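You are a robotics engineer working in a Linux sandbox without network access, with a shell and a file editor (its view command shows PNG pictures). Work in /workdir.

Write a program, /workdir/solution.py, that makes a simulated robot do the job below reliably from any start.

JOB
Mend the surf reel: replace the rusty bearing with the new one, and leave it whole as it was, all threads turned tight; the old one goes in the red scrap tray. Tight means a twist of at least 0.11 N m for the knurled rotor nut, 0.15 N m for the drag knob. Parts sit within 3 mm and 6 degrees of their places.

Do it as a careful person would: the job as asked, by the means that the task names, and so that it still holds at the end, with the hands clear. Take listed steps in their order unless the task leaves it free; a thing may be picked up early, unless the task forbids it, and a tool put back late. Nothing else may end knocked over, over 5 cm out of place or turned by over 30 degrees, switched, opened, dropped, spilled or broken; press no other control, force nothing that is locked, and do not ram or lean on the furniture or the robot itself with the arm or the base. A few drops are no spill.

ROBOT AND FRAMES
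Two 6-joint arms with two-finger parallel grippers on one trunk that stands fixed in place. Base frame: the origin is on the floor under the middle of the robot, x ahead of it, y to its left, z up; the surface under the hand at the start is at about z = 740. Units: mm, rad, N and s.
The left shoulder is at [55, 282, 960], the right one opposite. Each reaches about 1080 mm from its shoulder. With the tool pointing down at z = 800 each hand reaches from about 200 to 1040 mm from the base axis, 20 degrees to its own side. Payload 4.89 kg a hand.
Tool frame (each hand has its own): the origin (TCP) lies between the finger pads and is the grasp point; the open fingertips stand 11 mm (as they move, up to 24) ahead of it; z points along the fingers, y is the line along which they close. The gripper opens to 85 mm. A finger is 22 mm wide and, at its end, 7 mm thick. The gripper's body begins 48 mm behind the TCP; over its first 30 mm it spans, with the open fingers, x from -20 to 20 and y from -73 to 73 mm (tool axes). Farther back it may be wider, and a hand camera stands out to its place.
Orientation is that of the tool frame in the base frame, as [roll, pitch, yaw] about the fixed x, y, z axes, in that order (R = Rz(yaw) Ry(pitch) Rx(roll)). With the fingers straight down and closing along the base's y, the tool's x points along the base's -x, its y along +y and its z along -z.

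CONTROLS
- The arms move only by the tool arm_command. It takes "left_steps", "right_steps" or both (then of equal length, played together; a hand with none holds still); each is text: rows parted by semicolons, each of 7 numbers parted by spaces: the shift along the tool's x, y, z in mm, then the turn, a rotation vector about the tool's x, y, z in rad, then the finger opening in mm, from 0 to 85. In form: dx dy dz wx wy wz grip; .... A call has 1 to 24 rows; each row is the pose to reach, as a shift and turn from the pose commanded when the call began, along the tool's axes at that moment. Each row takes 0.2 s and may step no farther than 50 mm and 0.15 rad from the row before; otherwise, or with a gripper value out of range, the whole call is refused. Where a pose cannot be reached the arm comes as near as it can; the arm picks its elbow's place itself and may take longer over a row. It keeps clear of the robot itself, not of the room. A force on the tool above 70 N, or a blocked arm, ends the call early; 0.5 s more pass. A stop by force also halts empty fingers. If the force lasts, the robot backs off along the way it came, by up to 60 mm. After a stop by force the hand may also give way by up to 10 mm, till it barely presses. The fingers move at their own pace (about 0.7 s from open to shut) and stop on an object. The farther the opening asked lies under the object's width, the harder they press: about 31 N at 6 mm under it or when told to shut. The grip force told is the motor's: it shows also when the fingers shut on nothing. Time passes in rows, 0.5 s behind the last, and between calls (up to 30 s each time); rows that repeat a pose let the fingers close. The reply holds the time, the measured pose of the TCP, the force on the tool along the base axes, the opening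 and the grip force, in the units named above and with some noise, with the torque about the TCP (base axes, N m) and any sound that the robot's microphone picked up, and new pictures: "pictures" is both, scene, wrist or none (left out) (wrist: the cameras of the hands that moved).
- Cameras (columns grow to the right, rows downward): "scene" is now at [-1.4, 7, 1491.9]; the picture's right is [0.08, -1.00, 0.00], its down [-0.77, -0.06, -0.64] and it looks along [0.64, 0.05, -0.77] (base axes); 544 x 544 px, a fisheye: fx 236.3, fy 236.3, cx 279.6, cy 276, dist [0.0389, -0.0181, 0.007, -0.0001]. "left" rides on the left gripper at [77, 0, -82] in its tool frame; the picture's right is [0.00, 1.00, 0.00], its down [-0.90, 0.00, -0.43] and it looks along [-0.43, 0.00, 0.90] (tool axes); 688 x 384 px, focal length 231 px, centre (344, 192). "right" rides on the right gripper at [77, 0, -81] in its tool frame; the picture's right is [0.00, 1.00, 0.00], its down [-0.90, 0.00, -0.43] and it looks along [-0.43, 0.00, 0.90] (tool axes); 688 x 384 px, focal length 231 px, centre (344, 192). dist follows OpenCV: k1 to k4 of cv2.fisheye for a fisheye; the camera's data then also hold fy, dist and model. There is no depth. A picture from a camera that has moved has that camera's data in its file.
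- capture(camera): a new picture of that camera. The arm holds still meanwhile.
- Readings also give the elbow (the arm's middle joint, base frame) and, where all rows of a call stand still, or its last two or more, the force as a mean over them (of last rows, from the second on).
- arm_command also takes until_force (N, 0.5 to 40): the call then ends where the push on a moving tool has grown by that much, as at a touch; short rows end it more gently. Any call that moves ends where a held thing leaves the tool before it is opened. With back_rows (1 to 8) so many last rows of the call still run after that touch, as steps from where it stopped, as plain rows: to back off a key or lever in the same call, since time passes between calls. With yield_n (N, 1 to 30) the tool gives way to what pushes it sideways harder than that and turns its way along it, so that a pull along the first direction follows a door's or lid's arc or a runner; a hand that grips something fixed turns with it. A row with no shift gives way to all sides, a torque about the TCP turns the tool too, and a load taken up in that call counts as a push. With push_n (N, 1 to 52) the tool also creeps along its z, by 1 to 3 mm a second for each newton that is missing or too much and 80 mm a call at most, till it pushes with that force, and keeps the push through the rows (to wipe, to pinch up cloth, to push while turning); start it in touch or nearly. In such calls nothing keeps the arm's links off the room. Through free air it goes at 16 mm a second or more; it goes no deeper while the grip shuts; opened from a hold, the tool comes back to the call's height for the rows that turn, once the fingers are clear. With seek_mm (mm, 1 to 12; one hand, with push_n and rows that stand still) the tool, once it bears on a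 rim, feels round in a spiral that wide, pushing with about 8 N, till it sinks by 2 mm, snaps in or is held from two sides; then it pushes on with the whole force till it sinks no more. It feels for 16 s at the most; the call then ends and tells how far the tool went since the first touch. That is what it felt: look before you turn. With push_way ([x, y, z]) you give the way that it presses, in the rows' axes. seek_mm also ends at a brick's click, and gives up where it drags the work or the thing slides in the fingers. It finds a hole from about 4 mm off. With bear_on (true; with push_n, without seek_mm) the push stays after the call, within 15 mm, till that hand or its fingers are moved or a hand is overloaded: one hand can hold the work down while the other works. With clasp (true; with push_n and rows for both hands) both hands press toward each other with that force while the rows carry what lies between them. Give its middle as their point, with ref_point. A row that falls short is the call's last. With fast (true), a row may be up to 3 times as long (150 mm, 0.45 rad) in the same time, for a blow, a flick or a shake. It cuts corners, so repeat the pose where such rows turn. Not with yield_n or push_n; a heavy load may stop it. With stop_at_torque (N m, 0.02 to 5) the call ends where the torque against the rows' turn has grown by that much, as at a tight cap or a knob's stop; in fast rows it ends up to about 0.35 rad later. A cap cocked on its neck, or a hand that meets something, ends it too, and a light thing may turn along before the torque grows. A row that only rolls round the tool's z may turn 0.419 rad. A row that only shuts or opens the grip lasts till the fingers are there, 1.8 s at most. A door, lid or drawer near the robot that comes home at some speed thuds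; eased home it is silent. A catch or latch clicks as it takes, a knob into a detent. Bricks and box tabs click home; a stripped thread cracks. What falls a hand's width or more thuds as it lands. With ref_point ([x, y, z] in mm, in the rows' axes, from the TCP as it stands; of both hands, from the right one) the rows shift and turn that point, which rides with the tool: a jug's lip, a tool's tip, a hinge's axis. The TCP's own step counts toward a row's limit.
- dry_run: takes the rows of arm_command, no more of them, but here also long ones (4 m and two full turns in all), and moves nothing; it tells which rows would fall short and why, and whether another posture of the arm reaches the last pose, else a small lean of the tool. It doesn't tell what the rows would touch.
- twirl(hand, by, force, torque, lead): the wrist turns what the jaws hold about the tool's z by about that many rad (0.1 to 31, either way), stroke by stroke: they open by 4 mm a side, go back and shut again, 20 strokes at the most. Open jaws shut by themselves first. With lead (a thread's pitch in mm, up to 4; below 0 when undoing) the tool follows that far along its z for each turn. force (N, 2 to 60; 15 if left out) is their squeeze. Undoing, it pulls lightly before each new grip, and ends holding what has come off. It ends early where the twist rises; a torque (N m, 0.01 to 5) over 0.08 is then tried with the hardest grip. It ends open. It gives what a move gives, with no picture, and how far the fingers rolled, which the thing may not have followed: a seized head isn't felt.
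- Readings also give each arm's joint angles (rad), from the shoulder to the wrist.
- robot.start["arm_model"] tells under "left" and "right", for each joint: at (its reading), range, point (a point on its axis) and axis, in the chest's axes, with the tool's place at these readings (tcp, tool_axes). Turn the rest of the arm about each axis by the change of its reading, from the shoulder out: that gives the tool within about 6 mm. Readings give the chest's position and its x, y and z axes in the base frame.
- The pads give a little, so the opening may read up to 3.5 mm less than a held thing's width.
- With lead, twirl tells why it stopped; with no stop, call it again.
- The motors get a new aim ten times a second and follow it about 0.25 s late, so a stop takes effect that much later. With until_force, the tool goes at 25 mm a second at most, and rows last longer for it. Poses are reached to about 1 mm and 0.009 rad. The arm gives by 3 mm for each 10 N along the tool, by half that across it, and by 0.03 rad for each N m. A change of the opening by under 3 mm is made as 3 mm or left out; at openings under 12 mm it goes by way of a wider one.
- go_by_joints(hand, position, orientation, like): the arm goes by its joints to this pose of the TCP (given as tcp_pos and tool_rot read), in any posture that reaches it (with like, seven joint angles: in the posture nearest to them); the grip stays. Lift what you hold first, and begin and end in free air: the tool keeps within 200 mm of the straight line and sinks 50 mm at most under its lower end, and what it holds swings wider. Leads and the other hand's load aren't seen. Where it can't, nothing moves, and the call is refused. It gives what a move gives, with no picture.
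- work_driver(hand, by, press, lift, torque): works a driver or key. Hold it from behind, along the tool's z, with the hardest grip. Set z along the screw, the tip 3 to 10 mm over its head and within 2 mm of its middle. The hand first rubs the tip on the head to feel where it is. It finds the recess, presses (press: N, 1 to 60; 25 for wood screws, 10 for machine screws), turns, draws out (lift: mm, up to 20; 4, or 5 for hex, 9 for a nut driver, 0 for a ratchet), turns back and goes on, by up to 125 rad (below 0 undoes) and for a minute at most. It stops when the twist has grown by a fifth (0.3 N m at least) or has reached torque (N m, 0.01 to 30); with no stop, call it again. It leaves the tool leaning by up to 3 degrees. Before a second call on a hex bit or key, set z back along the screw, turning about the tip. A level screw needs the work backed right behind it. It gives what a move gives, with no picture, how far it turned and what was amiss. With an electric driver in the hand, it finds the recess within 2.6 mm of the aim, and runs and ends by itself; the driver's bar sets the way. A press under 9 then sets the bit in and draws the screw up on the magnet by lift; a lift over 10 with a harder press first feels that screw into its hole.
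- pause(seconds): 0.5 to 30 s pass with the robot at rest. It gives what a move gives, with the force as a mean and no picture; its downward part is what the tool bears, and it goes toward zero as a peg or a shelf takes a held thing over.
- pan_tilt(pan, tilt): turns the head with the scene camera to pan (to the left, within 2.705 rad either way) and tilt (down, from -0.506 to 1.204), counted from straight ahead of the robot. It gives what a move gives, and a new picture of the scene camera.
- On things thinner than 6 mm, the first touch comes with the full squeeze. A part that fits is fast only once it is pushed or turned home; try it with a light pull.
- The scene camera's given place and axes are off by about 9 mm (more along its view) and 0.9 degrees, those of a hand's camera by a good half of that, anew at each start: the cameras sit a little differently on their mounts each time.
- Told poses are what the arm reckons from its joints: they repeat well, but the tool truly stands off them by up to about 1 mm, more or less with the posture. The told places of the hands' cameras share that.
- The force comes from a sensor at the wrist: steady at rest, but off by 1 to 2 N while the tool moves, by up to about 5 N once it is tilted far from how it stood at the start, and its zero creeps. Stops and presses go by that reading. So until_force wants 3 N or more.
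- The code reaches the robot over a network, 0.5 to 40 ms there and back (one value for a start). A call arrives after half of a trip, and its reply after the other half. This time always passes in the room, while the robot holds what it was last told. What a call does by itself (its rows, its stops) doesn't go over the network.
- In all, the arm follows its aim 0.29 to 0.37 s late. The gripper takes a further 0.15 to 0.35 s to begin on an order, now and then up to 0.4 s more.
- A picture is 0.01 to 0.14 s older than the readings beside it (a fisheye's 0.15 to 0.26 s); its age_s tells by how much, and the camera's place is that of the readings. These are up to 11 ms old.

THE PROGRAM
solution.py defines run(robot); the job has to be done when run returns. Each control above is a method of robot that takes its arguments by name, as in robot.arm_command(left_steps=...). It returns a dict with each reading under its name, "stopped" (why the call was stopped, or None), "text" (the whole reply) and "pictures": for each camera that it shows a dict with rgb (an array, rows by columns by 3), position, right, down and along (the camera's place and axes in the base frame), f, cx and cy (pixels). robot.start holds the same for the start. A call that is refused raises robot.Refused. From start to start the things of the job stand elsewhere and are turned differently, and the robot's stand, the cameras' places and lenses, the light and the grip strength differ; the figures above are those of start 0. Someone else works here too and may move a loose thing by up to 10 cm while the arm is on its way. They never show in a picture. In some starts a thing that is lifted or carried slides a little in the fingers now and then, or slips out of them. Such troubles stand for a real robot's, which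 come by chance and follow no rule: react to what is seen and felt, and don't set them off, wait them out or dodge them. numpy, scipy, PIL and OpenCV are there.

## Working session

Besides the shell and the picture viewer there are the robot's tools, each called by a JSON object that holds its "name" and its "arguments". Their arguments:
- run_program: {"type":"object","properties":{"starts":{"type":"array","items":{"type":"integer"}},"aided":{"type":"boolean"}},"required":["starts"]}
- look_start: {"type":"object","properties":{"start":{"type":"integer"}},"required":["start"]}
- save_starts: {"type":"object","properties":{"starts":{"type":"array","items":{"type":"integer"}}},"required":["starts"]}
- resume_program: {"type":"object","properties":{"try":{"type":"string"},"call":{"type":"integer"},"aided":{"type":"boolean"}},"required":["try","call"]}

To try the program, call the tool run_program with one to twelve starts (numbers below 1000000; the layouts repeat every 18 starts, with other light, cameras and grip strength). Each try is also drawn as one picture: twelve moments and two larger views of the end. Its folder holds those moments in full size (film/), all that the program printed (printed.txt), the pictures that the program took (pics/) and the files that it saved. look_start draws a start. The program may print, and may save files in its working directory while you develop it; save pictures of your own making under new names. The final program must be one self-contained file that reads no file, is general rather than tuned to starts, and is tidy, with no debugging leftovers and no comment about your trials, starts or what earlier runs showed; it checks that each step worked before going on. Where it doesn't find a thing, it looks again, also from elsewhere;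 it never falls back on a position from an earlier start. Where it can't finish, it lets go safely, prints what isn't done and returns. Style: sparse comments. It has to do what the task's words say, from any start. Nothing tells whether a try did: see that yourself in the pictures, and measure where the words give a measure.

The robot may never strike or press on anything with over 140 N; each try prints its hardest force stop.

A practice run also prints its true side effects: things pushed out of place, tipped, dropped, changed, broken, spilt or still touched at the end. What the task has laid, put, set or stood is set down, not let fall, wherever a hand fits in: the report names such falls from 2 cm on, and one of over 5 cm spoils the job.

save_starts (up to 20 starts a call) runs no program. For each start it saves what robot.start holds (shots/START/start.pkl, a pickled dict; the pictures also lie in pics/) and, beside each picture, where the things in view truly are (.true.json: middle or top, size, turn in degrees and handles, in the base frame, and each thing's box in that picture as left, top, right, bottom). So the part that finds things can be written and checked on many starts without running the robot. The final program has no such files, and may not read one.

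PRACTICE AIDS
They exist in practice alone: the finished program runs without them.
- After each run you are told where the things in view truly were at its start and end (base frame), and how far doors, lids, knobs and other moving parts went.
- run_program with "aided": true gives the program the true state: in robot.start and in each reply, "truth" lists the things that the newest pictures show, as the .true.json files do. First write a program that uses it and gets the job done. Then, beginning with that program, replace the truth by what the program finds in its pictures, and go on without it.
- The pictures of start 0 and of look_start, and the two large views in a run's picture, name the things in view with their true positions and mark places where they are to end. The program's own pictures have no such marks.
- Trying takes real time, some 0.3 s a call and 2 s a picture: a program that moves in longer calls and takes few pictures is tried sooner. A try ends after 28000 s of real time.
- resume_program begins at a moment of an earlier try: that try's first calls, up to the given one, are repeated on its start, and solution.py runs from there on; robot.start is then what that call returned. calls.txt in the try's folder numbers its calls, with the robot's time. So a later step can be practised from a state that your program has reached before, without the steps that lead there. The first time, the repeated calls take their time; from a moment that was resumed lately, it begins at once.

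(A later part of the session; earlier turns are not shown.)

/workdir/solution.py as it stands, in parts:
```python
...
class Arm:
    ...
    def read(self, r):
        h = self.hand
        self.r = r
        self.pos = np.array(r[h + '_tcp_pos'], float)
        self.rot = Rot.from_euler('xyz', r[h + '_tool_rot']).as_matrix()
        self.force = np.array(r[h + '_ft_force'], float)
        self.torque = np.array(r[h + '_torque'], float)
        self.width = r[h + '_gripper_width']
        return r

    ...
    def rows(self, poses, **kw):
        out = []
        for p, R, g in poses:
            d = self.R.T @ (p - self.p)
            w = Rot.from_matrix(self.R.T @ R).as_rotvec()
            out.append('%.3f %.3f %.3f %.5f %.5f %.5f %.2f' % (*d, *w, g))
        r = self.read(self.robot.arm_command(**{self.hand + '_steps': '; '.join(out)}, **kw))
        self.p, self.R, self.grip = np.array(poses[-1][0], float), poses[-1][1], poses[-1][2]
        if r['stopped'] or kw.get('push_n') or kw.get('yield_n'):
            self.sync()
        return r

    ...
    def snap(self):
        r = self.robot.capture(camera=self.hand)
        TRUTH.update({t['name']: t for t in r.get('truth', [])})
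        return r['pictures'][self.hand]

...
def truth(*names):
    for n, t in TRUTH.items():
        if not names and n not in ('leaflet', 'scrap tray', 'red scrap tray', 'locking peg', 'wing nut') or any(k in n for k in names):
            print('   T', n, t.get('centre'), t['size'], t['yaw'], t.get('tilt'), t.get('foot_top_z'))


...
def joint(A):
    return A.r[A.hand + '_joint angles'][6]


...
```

View /tmp/a.png

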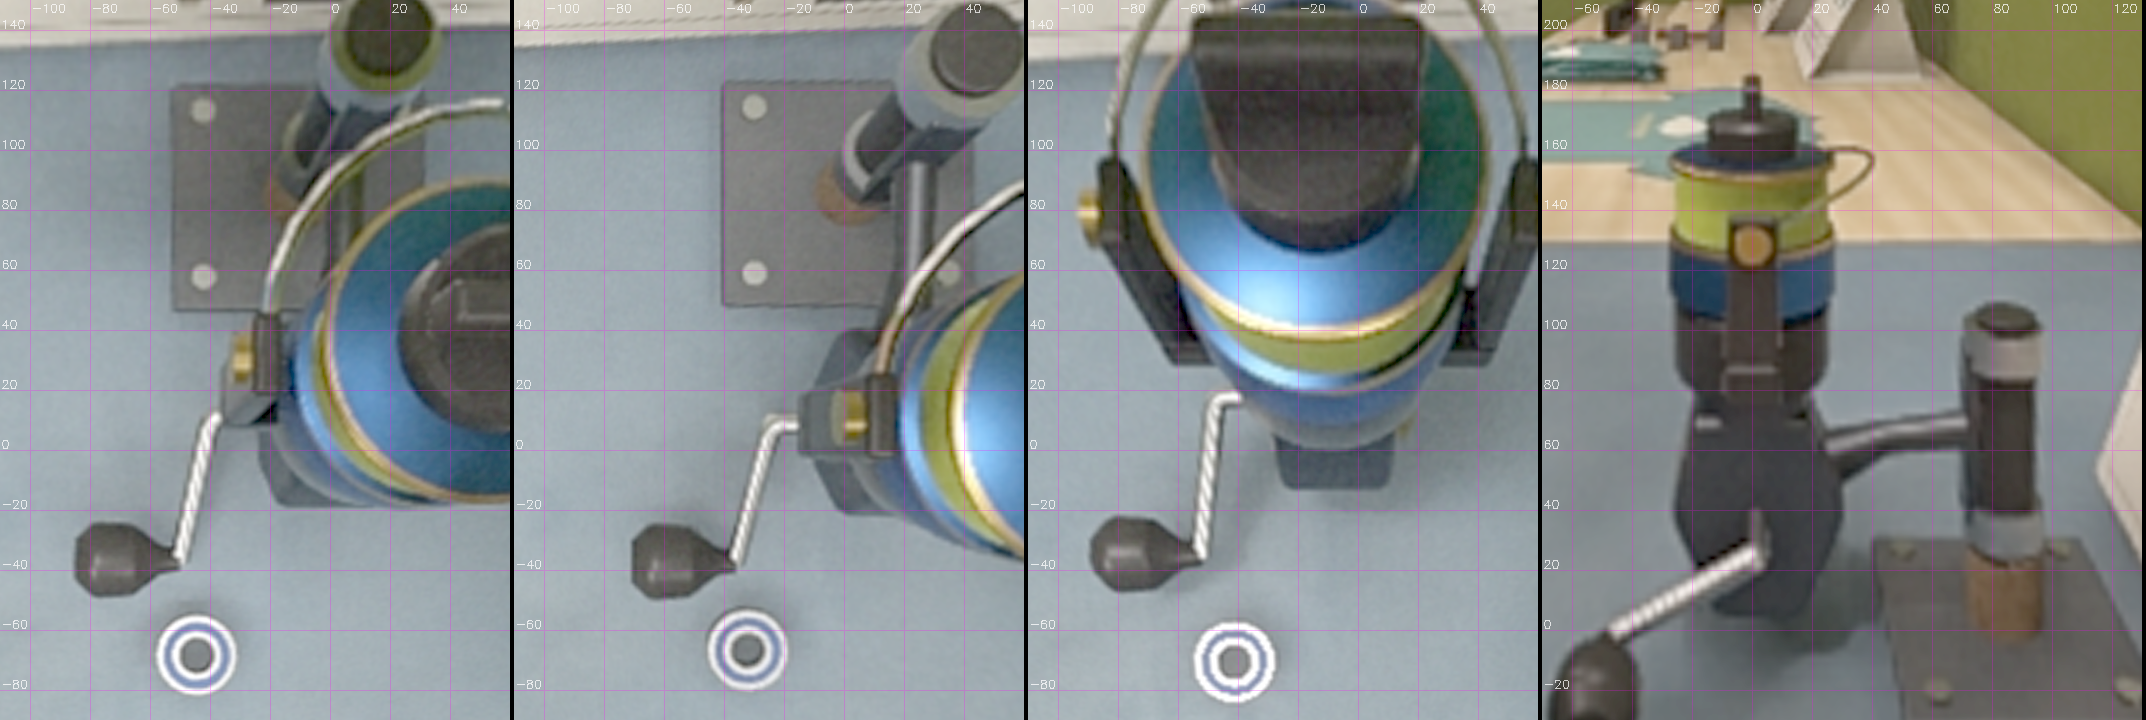

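```bash
cd /workdir; cat > dev/v1.py <<'E'
import json
from dataclasses import dataclass
import numpy as np
import cv2
from scipy.spatial.transform import Rotation as Rot

DOWN = np.diag([-1.0, 1.0, -1.0])
TABLE = 740.0
TRUTH = {}
LOG = []
rng = np.random.default_rng(1)


def facing(yaw=0.0, lean=0.0):
    return Rot.from_euler('yz', [-lean, yaw]).as_matrix() @ DOWN


def tip(width):
    return np.sqrt(57.5 ** 2 - (width / 2 - 5.7) ** 2) - 33


class Dropped(Exception):
    pass


class Failed(Exception):
    pass


class Arm:
    def __init__(self, robot, hand):
        self.robot, self.hand = robot, hand
        self.read(robot.start)
        self.p, self.R = self.pos.copy(), self.rot.copy()
        self.grip = min(85.0, self.width)

    def read(self, r):
        h = self.hand
        self.r = r
        TRUTH.update({t['name']: t for t in r.get('truth', [])})
        self.pos = np.array(r[h + '_tcp_pos'], float)
        self.rot = Rot.from_euler('xyz', r[h + '_tool_rot']).as_matrix()
        self.force = np.array(r.get(h + '_mean force', r[h + '_ft_force']), float)
        self.twist = -r[h + '_torque'][2] * -1
        self.width = r[h + '_gripper_width']
        self.wrist = r[h + '_joint angles'][6]

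    def text(self, poses):
        return '; '.join('%.3f %.3f %.3f %.5f %.5f %.5f %.2f' % (
            *self.R.T @ (p - self.p), *Rot.from_matrix(self.R.T @ R).as_rotvec(), g) for p, R, g in poses)

    def send(self, text, p, R, grip, **kw):
        start = self.p
        r = self.robot.arm_command(**{self.hand + '_steps': text}, **kw)
        self.read(r)
        self.p, self.R, self.grip = np.array(p, float), R, grip
        stop = r['stopped'] or ''
        if 'left the tool' in stop:
            self.p, self.R = self.pos.copy(), self.rot.copy()
            raise Dropped
        if 'now the measured' in stop:
            self.p, self.R = self.pos.copy(), self.rot.copy()
        elif 'push_n' in kw:
            self.p = self.pos.copy()
        elif stop:
            way = (self.p - start) / max(np.linalg.norm(self.p - start), 1e-6)
            self.p = start + way * (way @ (self.pos - start))
        return stop

    def go(self, p=None, R=None, grip=None, step=40.0, hold=0, **kw):
        p = self.p.copy() if p is None else np.array(p, float)
        R = self.R if R is None else R
        grip = self.grip if grip is None else grip
        w = Rot.from_matrix(self.R.T @ R).as_rotvec()
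        n = int(max(1, np.ceil(np.linalg.norm(p - self.p) / step), np.ceil(np.linalg.norm(w) / 0.14)))
        poses = [(self.p + (p - self.p) * i / n, self.R @ Rot.from_rotvec(w * i / n).as_matrix(), grip) for i in range(1, n + 1)]
        poses += [poses[-1]] * hold
        for i in range(0, len(poses), 20):
            stop = self.send(self.text(poses[i:i + 20]), *poses[i:i + 20][-1], **kw)
            if stop:
                return stop
        return ''

    def fly(self, p=None, R=None, grip=None, step=40.0):
        stop = self.go(p, R, grip, step, hold=1)
        if stop or np.linalg.norm(self.pos - self.p) > 4:
            self.show('FLY')
            raise Failed('blocked ' + stop)
        self.p += 0.5 * (self.pos - self.p)
        self.R = self.R @ Rot.from_rotvec(0.3 * Rot.from_matrix(self.R.T @ self.rot).as_rotvec()).as_matrix()

    def to_z(self, z, **kw):
        return self.go([*self.p[:2], z], **kw)

    def rows(self, rows, **kw):
        last = rows[-1]
        text = '; '.join('0 0 %.3f 0 0 %.4f %.1f' % tuple(r) for r in rows)
        return self.send(text, self.p + self.R[:, 2] * last[0], self.R @ Rot.from_rotvec([0, 0, last[1]]).as_matrix(), last[2], **kw)

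    def snap(self, tag=''):
        r = self.robot.capture(camera=self.hand)
        TRUTH.update({t['name']: t for t in r.get('truth', [])})
        LOG.append((tag, self.pos.tolist(), self.rot.tolist(), self.width, dict(TRUTH)))
        json.dump(LOG, open('log.json', 'w'))
        return r['pictures'][self.hand]

    def show(self, tag='', name=None):
        r = self.r
        t = TRUTH.get(name)
        print(tag, 't', r['t'], self.pos, 'F', self.force, 'Tz', self.twist, 'w', self.width, 'j', self.wrist, (r['stopped'] or '')[25:110], r.get('heard', ''),
              (t['centre'], t['yaw'], t.get('tilt'), t['foot_top_z']) if t else '')


def roll(angle, z, grip, step=0.41):
    n = max(1, int(np.ceil(abs(angle) / step)))
    return [[z, angle * i / n, grip] for i in range(1, n + 1)]


@dataclass
class Part:
    name: str
    radius: float
    height: float
    seat: float
    hold: float
    width: float
    spread: float
    rim: float       # height of the foot where it first can meet the shaft's top
    torque: float = 0.0
    spot: tuple = (0, 0)


KNOB = Part('drag knob', 16, 25, 901, 26, 32, 44, 910, 0.22, (90, -200))
SPOOL = Part('reel spool', 28.5, 44, 857, 56.5, 56, 68, 885, 0, (0, -215))
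SPACER = Part('spool spacer', 9.5, 6, 876, 25.5, 19, 31, 910, 0, (-72, -230))
RATCHET = Part('click ratchet', 12.5, 6, 870, 25.3, 25, 37, 910, 0, (-72, -160))
NUT = Part('rotor nut', 12.5, 15, 854, 32, 25, 33, 910, 0.18, (-142, -170))
ROTOR = Part('rotor', 26, 74, 829, 56, 78, 85, 898, 0, (-132, -70))
NEW = Part('new bearing', 14, 9, 832, 26, 28, 40, 910)
STACK = [KNOB, SPOOL, SPACER, RATCHET, NUT, ROTOR]


def true_xy(part):
    t = TRUTH[part.name]
    c = np.array(t['centre'][:2], float)
    if part is ROTOR:
        a = np.radians(t['yaw'] + 90)
        c -= 8 * np.array([np.cos(a), np.sin(a)])
    return c


class Job:
    def __init__(self, robot):
        self.robot = robot
        self.arm = Arm(robot, 'right')

    def over(self, xy, z, R=DOWN, grip=None, high=985):
        a = self.arm
        if np.linalg.norm(a.p[:2] - xy) > 8:
            if a.p[2] < high - 2:
                a.fly([*a.p[:2], high], step=25)
            a.fly([*xy, high], R, grip)
        a.fly([*xy, z], R, grip, step=30)

    def survey(self):
        a = self.arm
        Arm(self.robot, 'left').go([400, 450, 1200], DOWN)
        a.fly([600, -100, 1130], DOWN); a.snap('over')
        c = true_xy(KNOB) + rng.normal(0, 0.4, 2)
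        a.fly([*c, 1130] + np.array([0, -170, 0])); a.snap('over')
        a.fly([*c, 1130] + np.array([0, 200, 0])); a.snap('over')
        for d, yaw in (([40, 60, 975], 0), ([40, -60, 975], 0), ([0, 0, 955], -1.57), ([0, 0, 955], 0), ([0, 0, 955], 1.57)):
            a.fly(np.r_[c, 0] + d, facing(yaw)); a.snap('cal')
        self.axis = c
        a.fly([*c, 962], DOWN, 0)
        a.go(hold=2)
        a.to_z(940, until_force=3, step=2); a.show('top')
        self.dz = a.pos[2] - tip(0) - 926
        print('dz', self.dz)
        a.to_z(955, grip=KNOB.spread, hold=3)
        for yaw in (1.57, 0):
            a.go([*c, KNOB.seat + KNOB.hold + self.dz], facing(yaw), hold=1); p0 = a.pos.copy()
            a.go(grip=20); a.go(hold=3); print('centre', yaw, p0[:2] - true_xy(KNOB), a.pos[:2] - true_xy(KNOB), a.force, a.width)
            k = 0 if yaw else 1
            self.axis = self.axis.copy(); self.axis[k] = a.pos[k]
            a.go(grip=KNOB.spread)

    def unscrew(self, part):
        a = self.arm
        shut = part.width - 10
        for k in range(14):
            a.rows(roll(2.85 - a.wrist, 0, part.spread) + [[0, 2.85 - a.wrist, part.spread]] * 2)
            before = a.force[2]
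            stop = a.rows([[0, 0, shut], [-1.2, 0, shut]] + roll(-5.7, -1.2, shut) + [[-3, -5.7, shut]] * 3)
            if a.force[2] - before > -2.5:
                a.show('free after %d' % (k + 1), part.name)
                return
            a.rows([[2.1, 0, shut], [2.1, 0, part.spread]])
        raise Failed('unscrew')

    def take_off(self, part):
        a = self.arm
        z = part.seat + part.hold + self.dz
        self.over(self.axis, max(z + 25, 945), grip=part.spread); a.snap('on ' + part.name)
        if a.to_z(z, until_force=8, step=5, hold=1):
            a.show('HIT'); raise Failed('hit')
        if part.torque:
            self.unscrew(part)
        else:
            a.go(grip=max(0, part.width - 12), hold=1)
        a.show('gripped', part.name)
        a.to_z(max(a.p[2] + 10, 918 + part.hold), step=10)
        if part.torque:
            a.rows(roll(self.wrist0 - a.wrist, 0, a.grip))
        a.fly(R=DOWN); a.snap('held ' + part.name)
        xy = self.axis + part.spot
        a.fly([*xy, a.p[2]]); a.fly([*xy, TABLE + part.hold + 12], step=30)
        a.to_z(TABLE + part.hold - 8, until_force=3, step=2); a.show('down', part.name)
        a.go(grip=part.spread, hold=1); a.to_z(880, grip=None, step=25)
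        self.look(part, xy)

    def look(self, part, xy):
        a = self.arm
        a.fly([*a.p[:2], 950], grip=70); a.fly([xy[0] + 60, xy[1], 950]); a.snap('far ' + part.name)
        a.fly([*xy, 950])
        a.fly([*xy, TABLE + part.height + 75]); a.snap('near ' + part.name)

    def scrap(self):
        a = self.arm
        R = facing(0, np.radians(22))
        p = np.r_[self.axis, 837.3 + self.dz] - 23.8 * R[:, 2]
        a.fly([*a.p[:2], 985]); a.fly([*self.axis, 985], grip=40); a.snap('bare')
        a.fly([*p[:2], 985], R); a.fly(p + [0, 0, 30])
        if a.go(p, until_force=8, step=5, hold=1):
            a.show('HIT'); raise Failed('hit')
        a.go(grip=16, hold=1); a.show('old', 'rusty bearing')
        a.to_z(p[2] + 20, step=3); a.show('pull', 'rusty bearing')
        a.to_z(p[2] + 45, step=3); a.show('pull', 'rusty bearing')
        a.to_z(p[2] + 90, step=10); a.show('pulled', 'rusty bearing'); a.snap('held old')
        t = np.array(TRUTH['red scrap tray']['top'], float)
        q = np.r_[t[:2], 749.3] - 23.8 * R[:, 2]
        a.fly([*q[:2], a.p[2]]); a.snap('tray'); a.fly(q + [0, 0, 35])
        a.to_z(q[2] - 8, until_force=3, step=3); a.show('in tray', 'rusty bearing')
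        a.go(grip=40, hold=1); a.to_z(900, step=25); a.snap('tray after'); a.fly([*a.p[:2], 985], DOWN)

    def pick(self, part):
        a = self.arm
        for k in range(3):
            xy = true_xy(part)
            R = DOWN
            d = xy - self.axis
            if part is NEW and abs(d[0]) < 60 and abs(d[1]) < 120:
                R = facing(-np.sign(d[1]) * 1.57)
            self.over(xy, TABLE + part.height + 75, R, 70 if part is not ROTOR else 85); a.snap('near ' + part.name)
            if np.linalg.norm(true_xy(part) - xy) > 3:
                print('MOVED', part.name, xy, true_xy(part)); continue
            xy = xy + rng.normal(0, 0.8, 2)
            a.fly([*xy, TABLE + max(part.height + 30, part.hold + 10)], grip=part.spread)
            if a.to_z(TABLE + part.hold, until_force=8, step=5, hold=1):
                a.show('HIT', part.name)
            else:
                a.go(grip=max(0, part.width - 12), hold=1); a.show('picked', part.name)
                if abs(a.width - part.width) < 3:
                    a.snap('grip ' + part.name)
                    return
            a.go(grip=part.spread); a.to_z(900)
        raise Failed('pick')

    def put_on(self, part):
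        a = self.arm
        self.pick(part)
        top = 916 + part.hold
        self.over(self.axis, top, high=top + 4); a.snap('held ' + part.name); a.show('above', part.name)
        print('  offset', true_xy(part) - self.axis0)
        a.fly([*self.axis, min(top, part.rim + part.hold + 5)], step=8)
        goal = part.seat + part.hold + self.dz + (6.2 if part.torque else 10 if part is NEW else 0)
        for k in range(5):
            stop = a.to_z(goal - 3, until_force=4, step=4); a.show('  lower', part.name)
            if a.pos[2] < goal + 1.5 or part is NEW and a.pos[2] < 860 + part.hold:
                break
            a.rows([[0, 0, a.grip]] * 2, push_n=10 if part is not NEW else 12, seek_mm=3); a.show('  seek', part.name)
            print('     ', [l for l in a.r['text'].split('\n') if not l.startswith(('left', 'right', 'chest', 'head', 't:'))])
            if a.pos[2] < goal + 1.5:
                break
        else:
            raise Failed('insert')
        if part.torque:
            self.screw(part)
        a.go(grip=part.spread, hold=1); a.show('released', part.name)
        if part is NEW:
            a.to_z(a.p[2] + 14); a.go(grip=15, hold=1)
            a.to_z(860, until_force=3, step=3); a.show('on top', part.name)
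            a.rows([[0, 0, 15]] * 10, push_n=35); a.show('pressed', part.name)
            a.to_z(a.p[2] + 5); a.show('up')
            a.to_z(860, until_force=3, step=2); a.show('on top', part.name)
            a.to_z(a.p[2] + 5, grip=30)
        a.to_z(955, step=20); a.snap('on ' + part.name)

    def screw(self, part):
        a = self.arm
        shut = part.width - 10
        z = part.seat + part.hold + self.dz
        total = 0
        for k in range(12):
            a.go(grip=part.spread)
            a.to_z(max(z, z + 5.7 - total / 6.28))
            a.rows(roll(-2.85 - a.wrist, 0, part.spread))
            a.go(grip=shut)
            stop = ''
            for half in range(2):
                w0 = a.wrist
                stop = a.rows(roll(2.85, 0 if half else 1.3, shut, 0.2), stop_at_torque=0.06)
                total += a.wrist - w0
                if stop:
                    break
            a.show('  stroke %d %.2f' % (k, total), part.name)
            if stop:
                break
        else:
            raise Failed('screw')
        a.go(grip=part.spread)
        a.rows(roll(self.wrist0 - 0.5 - a.wrist, 0, part.spread)); a.go(hold=1); a.show('  zero', part.name)
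        a.go(grip=shut, hold=1); a.show('  grip', part.name)
        a.rows(roll(0.72, 0, shut, 0.03), stop_at_torque=part.torque); a.show('  tight', part.name)
        a.go(hold=2); a.show('  after', part.name)
        a.go(grip=part.spread); a.go(R=DOWN)

    def run(self):
        self.survey()
        self.axis0 = true_xy(KNOB)
        self.wrist0 = self.arm.wrist
        for part in STACK:
            self.take_off(part)
        self.scrap()
        for part in [NEW] + STACK[::-1]:
            self.put_on(part)
        self.arm.fly([*self.axis, 1050]); self.arm.snap('end')


def run(robot):
    job = Job(robot)
    try:
        job.run()
    except (Dropped, Failed) as e:
        job.arm.show('END %r' % e)
        robot.pause(seconds=1)
        job.arm.go(grip=85); job.arm.to_z(1050); job.arm.snap('fail')
    print({n: (t.get('centre'), t['yaw'], t.get('tilt')) for n, t in TRUTH.items() if 'peg' not in n})
E
grep -ho "T [a-z ]* \[" runs/009_start0/printed.txt runs/008_start0/printed.txt | sort | uniq -c; cp dev/v1.py solution.py
```

```text
      5 T click ratchet [
      6 T drag knob [
      9 T knurled rotor nut [
      5 T new bearing [
      5 T reel spool [
      7 T rotor [
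      1 T rusty bearing [
      5 T spool spacer [
```

```bash
cd /workdir; sed -i "s/Part('rotor nut'/Part('knurled rotor nut'/" dev/v1.py; grep -n "knurled\|^def run\|^class" dev/v1.py; python -c "import ast;ast.parse(open('dev/v1.py').read())"; cp dev/v1.py solution.py; ls runs | tail -3
```

```text
22:class Dropped(Exception):
26:class Failed(Exception):
30:class Arm:
120:class Part:
137:NUT = Part('knurled rotor nut', 12.5, 15, 854, 32, 25, 33, 910, 0.18, (-142, -170))
152:class Job:
340:def run(robot):
014_start8
014_start9
015_start0
```

{"name": "run_program", "arguments": {"starts": [0,1,2,5,6,7,8,10,12,13,15,17], "aided": true}}

```text
start 0: the program ran to its end; ended at 767 s after 415 calls; force stops 0; side effects: none; picture: runs/016_start0/film.png
truly, at the start (base frame, mm): new bearing middle [533.0, 24.0, 744.0], turned 53.0 degrees; rotor middle [600.0, -100.0, 866.0], turned -90.0 degrees; reel spool middle [592.0, -100.0, 879.0], turned -90.0 degrees; drag knob middle [592.0, -100.0, 913.0], turned -90.0 degrees; red scrap tray top [622.0, 140.0, 744.0], turned -90.0 degrees; scrap tray middle [622.0, 140.0, 752.0], turned -90.0 degrees; leaflet middle [800.0, 24.0, 883.0], turned -87.0 degrees
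truly, at the end (base frame, mm): new bearing middle [592.0, -100.0, 837.0], turned 48.0 degrees; rotor middle [601.0, -100.0, 866.0], turned -90.0 degrees; reel spool middle [592.0, -100.0, 879.0], turned -89.0 degrees; drag knob middle [592.0, -100.0, 918.0], turned -119.0 degrees; rusty bearing middle [622.0, 139.0, 748.0], turned -90.0 degrees; red scrap tray top [622.0, 140.0, 744.0], turned -90.0 degrees; leaflet middle [800.0, 24.0, 883.0], turned -87.0 degrees; scrap tray middle [622.0, 140.0, 752.0], turned -90.0 degrees
cked t 695.7 [ 681.6 -299.1  766.3] F [-0.21 -0.13  0.44] Tz 0.03 w 31.5 j -0.019   ([682.0, -300.0, 753.0], -147.0, 0, [740.0, 765.0])
above t 701.2 [592.1 -99.8 942.1] F [ 0.  -0.3  0.3] Tz 0.03 w 31.5 j 0.326   ([593.0, -100.0, 928.0], -147.0, 0, [915.0, 941.0])
  offset [1. 0.]
  lower t 703.5 [591.9 -99.6 934.7] F [-1.5  0.   0. ] Tz 0.03 w 31.2 j 0.326 and): the force on the tool changed by as much as was asked; the commanded pose now l  ([592.0, -100.0, 921.0], -148.0, 0, [908.0, 934.0])
  seek t 709.4 [ 591.1 -100.2  933.6] F [-2.41 -0.78  7.61] Tz 0.02 w 31.2 j 0.321 and): it sank and bears again, or is held from two sides; the commanded pose is now t  ([592.0, -100.0, 920.0], -148.0, 1, [907.0, 932.0])
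      ['the right tool went since the first touch: [-0.8, -0.5, 0.2]', 'stopped in row 2 (right hand): it sank and bears again, or is held from two sides; the commanded pose is now the measured one']
  stroke 0 5.70 t 727.6 [ 591.  -100.4  930.8] F [-0.2  0.2  0.1] Tz 0.01 w 31.5 j 2.85   ([592.0, -100.0, 919.0], -115.0, 0, [906.0, 931.0])
  stroke 1 11.34 t 748.5 [ 591.1 -100.1  929.8] F [0.3 0.8 0.2] Tz 0.0 w 31.2 j 2.787 hand): the torque grew by the amount asked; the commanded pose is now the measured on  ([592.0, -100.0, 918.0], -78.0, 0, [905.0, 930.0])
  zero t 753.1 [ 590.9 -100.   929.9] F [0.05 0.31 0.29] Tz 0.03 w 44.1 j -0.171   ([592.0, -100.0, 918.0], -77.0, 0, [905.0, 930.0])
  grip t 754.6 [ 590.9 -100.   930. ] F [0.02 0.35 0.42] Tz 0.03 w 31.5 j -0.171   ([592.0, -100.0, 918.0], -78.0, 0, [905.0, 930.0])
  tight t 760.0 [590.9 -99.6 930. ] F [0.2 3.5 0.4] Tz 0.06 w 31.5 j 0.552   ([592.0, -100.0, 918.0], -119.0, 0, [905.0, 930.0])
  after t 761.3 [590.9 -99.6 930. ] F [0.17 3.53 0.14] Tz 0.05 w 31.5 j 0.552   ([592.0, -100.0, 918.0], -119.0, 0, [905.0, 930.0])
released t 764.6 [ 591.2 -100.2  930.2] F [-0.2  -0.18 -0.02] Tz 0.04 w 44.4 j 0.321   ([592.0, -100.0, 918.0], -119.0, 0, [905.0, 930.0])
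{'new bearing': ([592.0, -100.0, 837.0], 48.0, 0), 'rotor': ([601.0, -100.0, 866.0], -90.0, 0), 'reel spool': ([592.0, -100.0, 879.0], -89.0, 0), 'drag knob': ([592.0, -100.0, 918.0], -119.0, 0), 'red scrap tray': (None, -90.0, None), 'scrap tray': ([622.0, 140.0, 752.0], -90.0, 0), 'leaflet': ([800.0, 24.0, 883.0], -87.0, 0), 'click ratchet': ([592.0, -100.0, 873.0], -90.0, 0), 'knurled rotor nut': ([592.0, -100.0, 862.0], -150.0, 0), 'spool spacer': ([592.0, -100.0, 879.0], -90.0, 0), 'rusty bearing': ([622.0, 139.0, 748.0], -90.0, 0)}

start 1: the program ran to its end; ended at 362 s after 200 calls; force stops 0; side effects: none; picture: runs/016_start1/film.png
truly, at the start (base frame, mm): new bearing middle [516.0, -63.0, 744.0], turned -121.0 degrees; rotor middle [600.0, -100.0, 866.0], turned -90.0 degrees; reel spool middle [592.0, -100.0, 879.0], turned -90.0 degrees; drag knob middle [592.0, -100.0, 913.0], turned -90.0 degrees; red scrap tray top [546.0, 137.0, 744.0], turned 74.0 degrees; scrap tray middle [546.0, 137.0, 752.0], turned 74.0 degrees
truly, at the end (base frame, mm): new bearing middle [516.0, -63.0, 744.0], turned -121.0 degrees; rotor middle [468.0, -170.0, 777.0], turned -90.0 degrees; click ratchet middle [521.0, -260.0, 743.0], turned -89.0 degrees; spool spacer middle [520.0, -330.0, 743.0], turned -90.0 degrees; reel spool middle [592.0, -314.0, 762.0], turned -89.0 degrees; drag knob middle [683.0, -300.0, 752.0], turned -147.0 degrees; rusty bearing middle [593.0, -99.0, 869.0], turned -83.0 degrees; red scrap tray top [546.0, 137.0, 744.0], turned 74.0 degrees; leaflet middle [802.0, 24.0, 883.0], turned -87.0 degrees; scrap tray middle [546.0, 137.0, 752.0], turned 74.0 degrees
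d t 172.1 [591.2 -98.8 901.2] F [-0.41  0.41  0.16] Tz 0.02 w 18.8 j 0.319   ([592.0, -100.0, 879.0], -89.0, 0, [876.0, 882.0])
down t 181.3 [ 519.9 -328.7  765.1] F [-0.3 -0.5  0.3] Tz 0.01 w 18.8 j -0.091 and): the force on the tool changed by as much as was asked; the commanded pose now l  ([520.0, -330.0, 743.0], -90.0, 0, [740.0, 746.0])
gripped t 200.0 [591.9 -98.7 894.8] F [0.09 0.32 1.08] Tz 0.01 w 24.8 j 0.319   ([592.0, -100.0, 873.0], -89.0, 0, [870.0, 876.0])
down t 208.8 [ 520.7 -258.9  764.7] F [-0.1  0.1  0.5] Tz 0.02 w 24.8 j 0.052 and): the force on the tool changed by as much as was asked; the commanded pose now l  ([521.0, -260.0, 743.0], -89.0, 0, [740.0, 746.0])
free after 7 t 295.2 [592.3 -99.3 893.9] F [-0.06  0.4  -0.48] Tz 0.02 w 24.8 j -2.848   ([592.0, -100.0, 870.0], 29.0, 0, [863.0, 878.0])
gripped t 295.2 [592.3 -99.3 893.9] F [-0.06  0.4  -0.48] Tz 0.02 w 24.8 j -2.848   ([592.0, -100.0, 870.0], 29.0, 0, [863.0, 878.0])
down t 306.7 [ 450.  -268.2  771. ] F [-0.5 -0.1  0.1] Tz 0.01 w 24.8 j 0.047 and): the force on the tool changed by as much as was asked; the commanded pose now l  ([451.0, -269.0, 748.0], -153.0, 0, [740.0, 755.0])
gripped t 325.7 [592.1 -99.5 885.3] F [-0.04  0.31  0.88] Tz -0.01 w 78.0 j 0.319   ([600.0, -100.0, 866.0], -90.0, 0, [829.0, 903.0])
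down t 335.2 [ 460.  -169.1  796.4] F [0.2 0.3 0.1] Tz 0.01 w 78.0 j 0.276 and): the force on the tool changed by as much as was asked; the commanded pose now l  ([468.0, -170.0, 777.0], -90.0, 0, [740.0, 814.0])
old t 352.6 [582.8 -99.  859.1] F [-0.28  0.11  1.06] Tz 0.05 w 28.1 j 0.356   ([592.0, -100.0, 837.0], -90.0, 0, [832.0, 841.0])
pull t 354.6 [583.3 -99.  873. ] F [ -3.    0.7 -18.7] Tz 0.05 w 28.1 j 0.356   ([592.0, -100.0, 850.0], -90.0, 0, [845.0, 854.0])
END Dropped() t 357.1 [583.2 -99.1 904.7] F [-0.4 -0.3  1.6] Tz 0.04 w 16.4 j 0.356 and): the held thing left the tool; the commanded pose is now the measured one  
{'new bearing': ([516.0, -63.0, 744.0], -121.0, 0), 'rotor': ([468.0, -170.0, 777.0], -90.0, 0), 'reel spool': ([592.0, -314.0, 762.0], -89.0, 0), 'drag knob': ([683.0, -300.0, 752.0], -147.0, 0), 'red scrap tray': (None, 74.0, None), 'scrap tray': ([546.0, 137.0, 752.0], 74.0, 0), 'leaflet': ([802.0, 24.0, 883.0], -87.0, 0), 'click ratchet': ([521.0, -260.0, 743.0], -89.0, 0), 'knurled rotor nut': ([451.0, -269.0, 747.0], -153.0, 0), 'spool spacer': ([520.0, -330.0, 743.0], -90.0, 0), 'rusty bearing': ([593.0, -99.0, 869.0], -83.0, 22)}

start 2: the program ran to its end; ended at 562 s after 320 calls; force stops 0; side effects: none; picture: runs/016_start2/film.png
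truly, at the start (base frame, mm): new bearing middle [554.0, 133.0, 744.0], turned 131.0 degrees; rotor middle [600.0, -150.0, 866.0], turned -90.0 degrees; reel spool middle [592.0, -150.0, 879.0], turned -90.0 degrees; drag knob middle [592.0, -150.0, 913.0], turned -90.0 degrees; red scrap tray top [625.0, -20.0, 744.0], turned 20.0 degrees
truly, at the end (base frame, mm): new bearing middle [592.0, -150.0, 837.0], turned 133.0 degrees; rotor middle [600.0, -150.0, 866.0], turned -89.0 degrees; click ratchet middle [592.0, -150.0, 878.0], turned -89.0 degrees; spool spacer middle [520.0, -380.0, 743.0], turned -89.0 degrees; reel spool middle [592.0, -365.0, 762.0], turned -89.0 degrees; knurled rotor nut middle [592.0, -150.0, 867.0], turned 121.0 degrees; drag knob middle [681.0, -350.0, 752.0], turned -142.0 degrees; rusty bearing middle [626.0, -21.0, 748.0], turned -90.0 degrees; red scrap tray top [625.0, -20.0, 744.0], turned 20.0 degrees; leaflet middle [806.0, -35.0, 883.0], turned -86.0 degrees; scrap tray middle [625.0, -20.0, 752.0], turned 20.0 degrees
-149.7  899.7] F [-1.48  0.61  8.12] Tz 0.01 w 24.7 j 0.243 and): it sank and bears again, or is held from two sides; the commanded pose is now t  ([592.0, -150.0, 878.0], -89.0, 0, [875.0, 881.0])
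      ['the right tool went since the first touch: [0.7, -0.8, -0.1]', 'stopped in row 2 (right hand): it sank and bears again, or is held from two sides; the commanded pose is now the measured one']
  lower t 544.3 [ 592.1 -149.7  899.7] F [-0.9  1.   0.3] Tz 0.01 w 24.7 j 0.243 and): the force on the tool changed by as much as was asked; the commanded pose now l  ([592.0, -150.0, 878.0], -89.0, 0, [875.0, 881.0])
  seek t 550.7 [ 591.6 -149.9  899.8] F [-1.14  1.48  7.91] Tz 0.0 w 24.7 j 0.241 and): it sank and bears again, or is held from two sides; the commanded pose is now t  ([592.0, -150.0, 878.0], -89.0, 0, [875.0, 881.0])
      ['the right tool went since the first touch: [-0.8, -0.2, -0.1]', 'stopped in row 2 (right hand): it sank and bears again, or is held from two sides; the commanded pose is now the measured one']
  lower t 551.7 [ 591.6 -149.9  899.7] F [-0.5  0.7  0.2] Tz 0.0 w 24.7 j 0.241 and): the force on the tool changed by as much as was asked; the commanded pose now l  ([592.0, -150.0, 878.0], -89.0, 0, [875.0, 881.0])
  seek t 557.8 [ 591.4 -149.   899.5] F [-1.74  1.37  8.13] Tz 0.02 w 24.7 j 0.244 and): it sank and bears again, or is held from two sides; the commanded pose is now t  ([592.0, -150.0, 878.0], -89.0, 0, [875.0, 881.0])
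      ['the right tool went since the first touch: [-0.1, 0.7, -0.1]', 'stopped in row 2 (right hand): it sank and bears again, or is held from two sides; the commanded pose is now the measured one']
END Failed('insert') t 557.8 [ 591.4 -149.   899.5] F [-1.74  1.37  8.13] Tz 0.02 w 24.7 j 0.244 and): it sank and bears again, or is held from two sides; the commanded pose is now t  
{'new bearing': ([592.0, -150.0, 837.0], 133.0, 0), 'rotor': ([600.0, -150.0, 866.0], -89.0, 0), 'reel spool': ([592.0, -365.0, 762.0], -89.0, 0), 'drag knob': ([681.0, -350.0, 752.0], -142.0, 0), 'red scrap tray': (None, 20.0, None), 'leaflet': ([806.0, -35.0, 883.0], -86.0, 0), 'scrap tray': ([625.0, -20.0, 752.0], 20.0, 0), 'knurled rotor nut': ([592.0, -150.0, 867.0], 121.0, 0), 'click ratchet': ([592.0, -150.0, 878.0], -89.0, 0), 'spool spacer': ([520.0, -380.0, 743.0], -89.0, 0), 'rusty bearing': ([626.0, -21.0, 748.0], -90.0, 0), 'wing nut': ([320.0, 458.0, 750.0], 0.0, 0), 'slotted strip': ([390.0, 538.0, 746.0], 0.0, 0)}

start 5: the program ran to its end; ended at 429 s after 232 calls; force stops 0; side effects: none; picture: runs/016_start5/film.png
truly, at the start (base frame, mm): new bearing middle [503.0, 33.0, 744.0], turned -65.0 degrees; rotor middle [650.0, -100.0, 866.0], turned -90.0 degrees; reel spool middle [642.0, -100.0, 879.0], turned -90.0 degrees; drag knob middle [642.0, -100.0, 913.0], turned -90.0 degrees; red scrap tray top [688.0, 44.0, 744.0], turned 120.0 degrees; scrap tray middle [688.0, 44.0, 752.0], turned 120.0 degrees
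truly, at the end (base frame, mm): new bearing middle [642.0, -100.0, 865.0], turned -64.0 degrees; rotor middle [518.0, -170.0, 777.0], turned -90.0 degrees; click ratchet middle [570.0, -260.0, 743.0], turned -88.0 degrees; spool spacer middle [569.0, -330.0, 743.0], turned -88.0 degrees; reel spool middle [642.0, -315.0, 762.0], turned -89.0 degrees; knurled rotor nut middle [501.0, -270.0, 747.0], turned -145.0 degrees; drag knob middle [732.0, -300.0, 752.0], turned -149.0 degrees; rusty bearing middle [688.0, 44.0, 748.0], turned -90.0 degrees; red scrap tray top [688.0, 44.0, 744.0], turned 120.0 degrees; leaflet middle [870.0, -9.0, 883.0], turned -91.0 degrees; scrap tray middle [688.0, 44.0, 752.0], turned 120.0 degrees
manded pose now l  ([641.0, -100.0, 866.0], -64.0, 2, [861.0, 871.0])
  seek t 410.3 [ 641.4 -100.6  887.4] F [-1.04 -0.71  6.79] Tz 0.0 w 28.1 j 0.284 and): it sank and bears again, or is held from two sides; the commanded pose is now t  ([642.0, -100.0, 866.0], -64.0, 3, [861.0, 871.0])
      ['the right tool went since the first touch: [0.0, -0.1, -0.1]', 'stopped in row 2 (right hand): it sank and bears again, or is held from two sides; the commanded pose is now the measured one']
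  lower t 411.4 [ 641.4 -100.6  887.4] F [-0.2  0.2 -0.1] Tz 0.0 w 28.1 j 0.284 and): the force on the tool changed by as much as was asked; the commanded pose now l  ([642.0, -100.0, 866.0], -64.0, 3, [861.0, 871.0])
  seek t 417.2 [ 641.2 -100.9  887.2] F [-1.09 -0.74  6.91] Tz 0.01 w 28.1 j 0.281 and): it sank and bears again, or is held from two sides; the commanded pose is now t  ([642.0, -100.0, 866.0], -64.0, 4, [860.0, 871.0])
      ['the right tool went since the first touch: [-0.1, -0.3, -0.2]', 'stopped in row 2 (right hand): it sank and bears again, or is held from two sides; the commanded pose is now the measured one']
  lower t 418.2 [ 641.2 -100.9  887.2] F [ 0.3 -0.3 -0.4] Tz 0.0 w 28.1 j 0.281 and): the force on the tool changed by as much as was asked; the commanded pose now l  ([642.0, -100.0, 866.0], -64.0, 4, [860.0, 871.0])
  seek t 424.0 [ 641.  -101.   886.9] F [-0.73 -1.22  7.12] Tz -0.01 w 28.1 j 0.276 and): it sank and bears again, or is held from two sides; the commanded pose is now t  ([642.0, -100.0, 865.0], -64.0, 5, [860.0, 871.0])
      ['the right tool went since the first touch: [-0.2, -0.3, -0.2]', 'stopped in row 2 (right hand): it sank and bears again, or is held from two sides; the commanded pose is now the measured one']
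END Failed('insert') t 424.0 [ 641.  -101.   886.9] F [-0.73 -1.22  7.12] Tz -0.01 w 28.1 j 0.276 and): it sank and bears again, or is held from two sides; the commanded pose is now t  
{'new bearing': ([642.0, -100.0, 865.0], -64.0, 5), 'rotor': ([518.0, -170.0, 777.0], -90.0, 0), 'reel spool': ([642.0, -315.0, 762.0], -89.0, 0), 'drag knob': ([732.0, -300.0, 752.0], -149.0, 0), 'red scrap tray': (None, 120.0, None), 'scrap tray': ([688.0, 44.0, 752.0], 120.0, 0), 'leaflet': ([870.0, -9.0, 883.0], -91.0, 0), 'click ratchet': ([570.0, -260.0, 743.0], -88.0, 0), 'knurled rotor nut': ([501.0, -270.0, 747.0], -145.0, 0), 'spool spacer': ([569.0, -330.0, 743.0], -88.0, 0), 'rusty bearing': ([688.0, 44.0, 748.0], -90.0, 0)}

start 6: the program ran to its end; ended at 77 s after 44 calls; force stops 0; side effects: none; picture: runs/016_start6/film.png
truly, at the start (base frame, mm): new bearing middle [478.0, -41.0, 744.0], turned -110.0 degrees; rotor middle [600.0, -100.0, 866.0], turned -90.0 degrees; reel spool middle [592.0, -100.0, 879.0], turned -90.0 degrees; drag knob middle [592.0, -100.0, 913.0], turned -90.0 degrees; red scrap tray top [487.0, 102.0, 744.0], turned -60.0 degrees
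truly, at the end (base frame, mm): new bearing middle [478.0, -41.0, 744.0], turned -110.0 degrees; rotor middle [600.0, -100.0, 866.0], turned -90.0 degrees; reel spool middle [592.0, -100.0, 879.0], turned -89.0 degrees; drag knob middle [592.0, -100.0, 915.0], turned 22.0 degrees; red scrap tray top [487.0, 102.0, 744.0], turned -60.0 degrees; leaflet middle [819.0, -13.0, 883.0], turned -89.0 degrees; scrap tray middle [487.0, 102.0, 752.0], turned -60.0 degrees
top t 29.6 [592.1 -99.4 949.9] F [0.2 0.5 0.7] Tz 0.01 w 0.0 j 0.323 and): the force on the tool changed by as much as was asked; the commanded pose now l  
dz -0.31678075529941907
centre 1.57 [0.7 0.8] [0.  0.5] [-2.13  0.13  0.88] 32.0
centre 0 [0.  0.6] [0.  0.2] [ 0.27 -1.48  0.64] 32.0
free after 2 t 66.9 [592.4 -99.7 929.2] F [ 0.87  1.07 -2.56] Tz -0.02 w 30.8 j -2.848   ([592.0, -100.0, 915.0], -156.0, 0, [903.0, 928.0])
gripped t 66.9 [592.4 -99.7 929.2] F [ 0.87  1.07 -2.56] Tz -0.02 w 30.8 j -2.848   ([592.0, -100.0, 915.0], -156.0, 0, [903.0, 928.0])
FLY t 71.4 [591.7 -99.8 929.1] F [  7.2   4.9 -33.3] Tz 0.03 w 30.8 j 0.325   
END Failed('blocked ') t 71.4 [591.7 -99.8 929.1] F [  7.2   4.9 -33.3] Tz 0.03 w 30.8 j 0.325   
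{'new bearing': ([478.0, -41.0, 744.0], -110.0, 0), 'rotor': ([600.0, -100.0, 866.0], -90.0, 0), 'reel spool': ([592.0, -100.0, 879.0], -89.0, 0), 'drag knob': ([592.0, -100.0, 915.0], 22.0, 0), 'red scrap tray': (None, -60.0, None), 'leaflet': ([819.0, -13.0, 883.0], -89.0, 0), 'scrap tray': ([487.0, 102.0, 752.0], -60.0, 0)}

start 7: the program ran to its end; ended at 355 s after 200 calls; force stops 0; side effects: none; picture: runs/016_start7/film.png
truly, at the start (base frame, mm): new bearing middle [519.0, 97.0, 744.0], turned 99.0 degrees; rotor middle [600.0, -100.0, 866.0], turned -90.0 degrees; reel spool middle [592.0, -100.0, 879.0], turned -90.0 degrees; drag knob middle [592.0, -100.0, 913.0], turned -90.0 degrees; red scrap tray top [640.0, 41.0, 744.0], turned 93.0 degrees
truly, at the end (base frame, mm): new bearing middle [519.0, 97.0, 744.0], turned 99.0 degrees; rotor middle [468.0, -170.0, 777.0], turned -90.0 degrees; click ratchet middle [520.0, -261.0, 743.0], turned -89.0 degrees; reel spool middle [592.0, -315.0, 762.0], turned -90.0 degrees; drag knob middle [683.0, -300.0, 752.0], turned -147.0 degrees; rusty bearing middle [592.0, -101.0, 871.0], turned -96.0 degrees; red scrap tray top [640.0, 41.0, 744.0], turned 93.0 degrees; leaflet middle [818.0, 5.0, 883.0], turned -89.0 degrees; scrap tray middle [640.0, 41.0, 752.0], turned 93.0 degrees
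.1 [ 592.1 -100.4  901.2] F [-0.09  0.14  0.6 ] Tz 0.01 w 18.9 j 0.318   ([592.0, -100.0, 879.0], -89.0, 0, [876.0, 882.0])
down t 178.2 [ 520.1 -330.2  765.4] F [-0.2 -0.4  1.1] Tz 0.0 w 17.6 j -0.103 and): the force on the tool changed by as much as was asked; the commanded pose now l  ([520.0, -330.0, 743.0], -69.0, 0, [740.0, 746.0])
gripped t 196.4 [ 592.8 -100.4  894.9] F [ 0.24 -0.23  0.57] Tz 0.0 w 25.0 j 0.325   ([592.0, -100.0, 873.0], -89.0, 0, [870.0, 876.0])
down t 205.1 [ 520.2 -260.8  764.7] F [-0.2  0.   0.8] Tz 0.0 w 25.0 j 0.056 and): the force on the tool changed by as much as was asked; the commanded pose now l  ([520.0, -261.0, 743.0], -89.0, 0, [740.0, 746.0])
free after 7 t 289.7 [591.8 -99.9 894.2] F [ 0.23  0.06 -0.62] Tz -0.02 w 25.0 j -2.847   ([592.0, -100.0, 870.0], 28.0, 0, [862.0, 878.0])
gripped t 289.7 [591.8 -99.9 894.2] F [ 0.23  0.06 -0.62] Tz -0.02 w 25.0 j -2.847   ([592.0, -100.0, 870.0], 28.0, 0, [862.0, 878.0])
down t 301.1 [ 450.2 -270.4  771.3] F [ 0.8 -0.3  0.4] Tz 0.0 w 25.0 j 0.037 and): the force on the tool changed by as much as was asked; the commanded pose now l  ([450.0, -270.0, 748.0], -158.0, 0, [740.0, 755.0])
gripped t 319.5 [ 592.2 -100.5  885.1] F [ 0.69 -0.18  1.09] Tz 0.0 w 78.1 j 0.328   ([600.0, -100.0, 866.0], -90.0, 0, [829.0, 903.0])
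down t 328.9 [ 460.2 -169.8  796. ] F [ 0.6 -0.1  1.4] Tz 0.0 w 78.1 j 0.276 and): the force on the tool changed by as much as was asked; the commanded pose now l  ([468.0, -170.0, 777.0], -90.0, 0, [740.0, 814.0])
old t 345.7 [583.7 -99.9 859.2] F [1.78 0.1  1.63] Tz 0.0 w 28.2 j 0.36   ([592.0, -100.0, 837.0], -90.0, 0, [832.0, 841.0])
pull t 347.7 [ 583.8 -100.4  879.1] F [  1.2   0.5 -16.5] Tz -0.02 w 28.2 j 0.358   ([592.0, -100.0, 856.0], -90.0, 0, [852.0, 861.0])
END Dropped() t 350.0 [ 583.6 -100.   904.5] F [ 2.5 -0.4  1.1] Tz 0.04 w 16.3 j 0.36 and): the held thing left the tool; the commanded pose is now the measured one  
{'new bearing': ([519.0, 97.0, 744.0], 99.0, 0), 'rotor': ([468.0, -170.0, 777.0], -90.0, 0), 'reel spool': ([592.0, -315.0, 762.0], -90.0, 0), 'drag knob': ([683.0, -300.0, 752.0], -147.0, 0), 'red scrap tray': (None, 93.0, None), 'leaflet': ([818.0, 5.0, 883.0], -89.0, 0), 'scrap tray': ([640.0, 41.0, 752.0], 93.0, 0), 'knurled rotor nut': ([450.0, -270.0, 747.0], -158.0, 0), 'click ratchet': ([520.0, -261.0, 743.0], -89.0, 0), 'spool spacer': ([520.0, -330.0, 743.0], -68.0, 0), 'rusty bearing': ([592.0, -101.0, 871.0], -96.0, 19)}

start 8: the program ran to its end; ended at 423 s after 232 calls; force stops 0; side effects: none; picture: runs/016_start8/film.png
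truly, at the start (base frame, mm): new bearing middle [514.0, 61.0, 744.0], turned -104.0 degrees; rotor middle [600.0, 0.0, 866.0], turned -90.0 degrees; reel spool middle [592.0, 0.0, 879.0], turned -90.0 degrees; drag knob middle [592.0, 0.0, 913.0], turned -90.0 degrees; red scrap tray top [611.0, 202.0, 744.0], turned 175.0 degrees
truly, at the end (base frame, mm): new bearing middle [592.0, -1.0, 865.0], turned -105.0 degrees; rotor middle [468.0, -70.0, 777.0], turned -90.0 degrees; click ratchet middle [521.0, -159.0, 743.0], turned -89.0 degrees; spool spacer middle [520.0, -230.0, 743.0], turned -89.0 degrees; reel spool middle [593.0, -215.0, 762.0], turned -89.0 degrees; knurled rotor nut middle [450.0, -170.0, 747.0], turned -162.0 degrees; drag knob middle [683.0, -200.0, 752.0], turned -156.0 degrees; rusty bearing middle [611.0, 202.0, 748.0], turned -90.0 degrees; red scrap tray top [611.0, 202.0, 744.0], turned 175.0 degrees; leaflet middle [814.0, 91.0, 883.0], turned -92.0 degrees; scrap tray middle [611.0, 202.0, 752.0], turned 175.0 degrees
d by as much as was asked; the commanded pose now l  ([592.0, 0.0, 866.0], -105.0, 2, [861.0, 871.0])
  seek t 403.4 [591.6  -1.2 886.6] F [-0.1   0.59  7.72] Tz -0.01 w 26.6 j 0.466 and): it sank and bears again, or is held from two sides; the commanded pose is now t  ([592.0, 0.0, 866.0], -105.0, 2, [860.0, 871.0])
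      ['the right tool went since the first touch: [-0.2, -0.2, -0.3]', 'stopped in row 2 (right hand): it sank and bears again, or is held from two sides; the commanded pose is now the measured one']
  lower t 404.3 [591.6  -1.2 886.6] F [-0.2  0.6  0.9] Tz -0.01 w 26.6 j 0.466 and): the force on the tool changed by as much as was asked; the commanded pose now l  ([592.0, 0.0, 866.0], -105.0, 2, [860.0, 871.0])
  seek t 410.5 [591.1  -1.7 886.3] F [-0.02  0.58  7.64] Tz 0.0 w 26.6 j 0.461 and): it sank and bears again, or is held from two sides; the commanded pose is now t  ([592.0, -1.0, 865.0], -105.0, 3, [860.0, 871.0])
      ['the right tool went since the first touch: [-0.2, -0.5, -0.3]', 'stopped in row 2 (right hand): it sank and bears again, or is held from two sides; the commanded pose is now the measured one']
  lower t 411.4 [591.1  -1.7 886.2] F [0.5 0.6 1.2] Tz -0.01 w 26.6 j 0.461 and): the force on the tool changed by as much as was asked; the commanded pose now l  ([592.0, -1.0, 865.0], -105.0, 3, [860.0, 871.0])
  seek t 417.9 [590.7  -1.9 885.9] F [0.33 0.33 7.61] Tz 0.0 w 26.6 j 0.459 and): it sank and bears again, or is held from two sides; the commanded pose is now t  ([592.0, -1.0, 865.0], -105.0, 4, [859.0, 871.0])
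      ['the right tool went since the first touch: [-0.3, -0.2, -0.3]', 'stopped in row 2 (right hand): it sank and bears again, or is held from two sides; the commanded pose is now the measured one']
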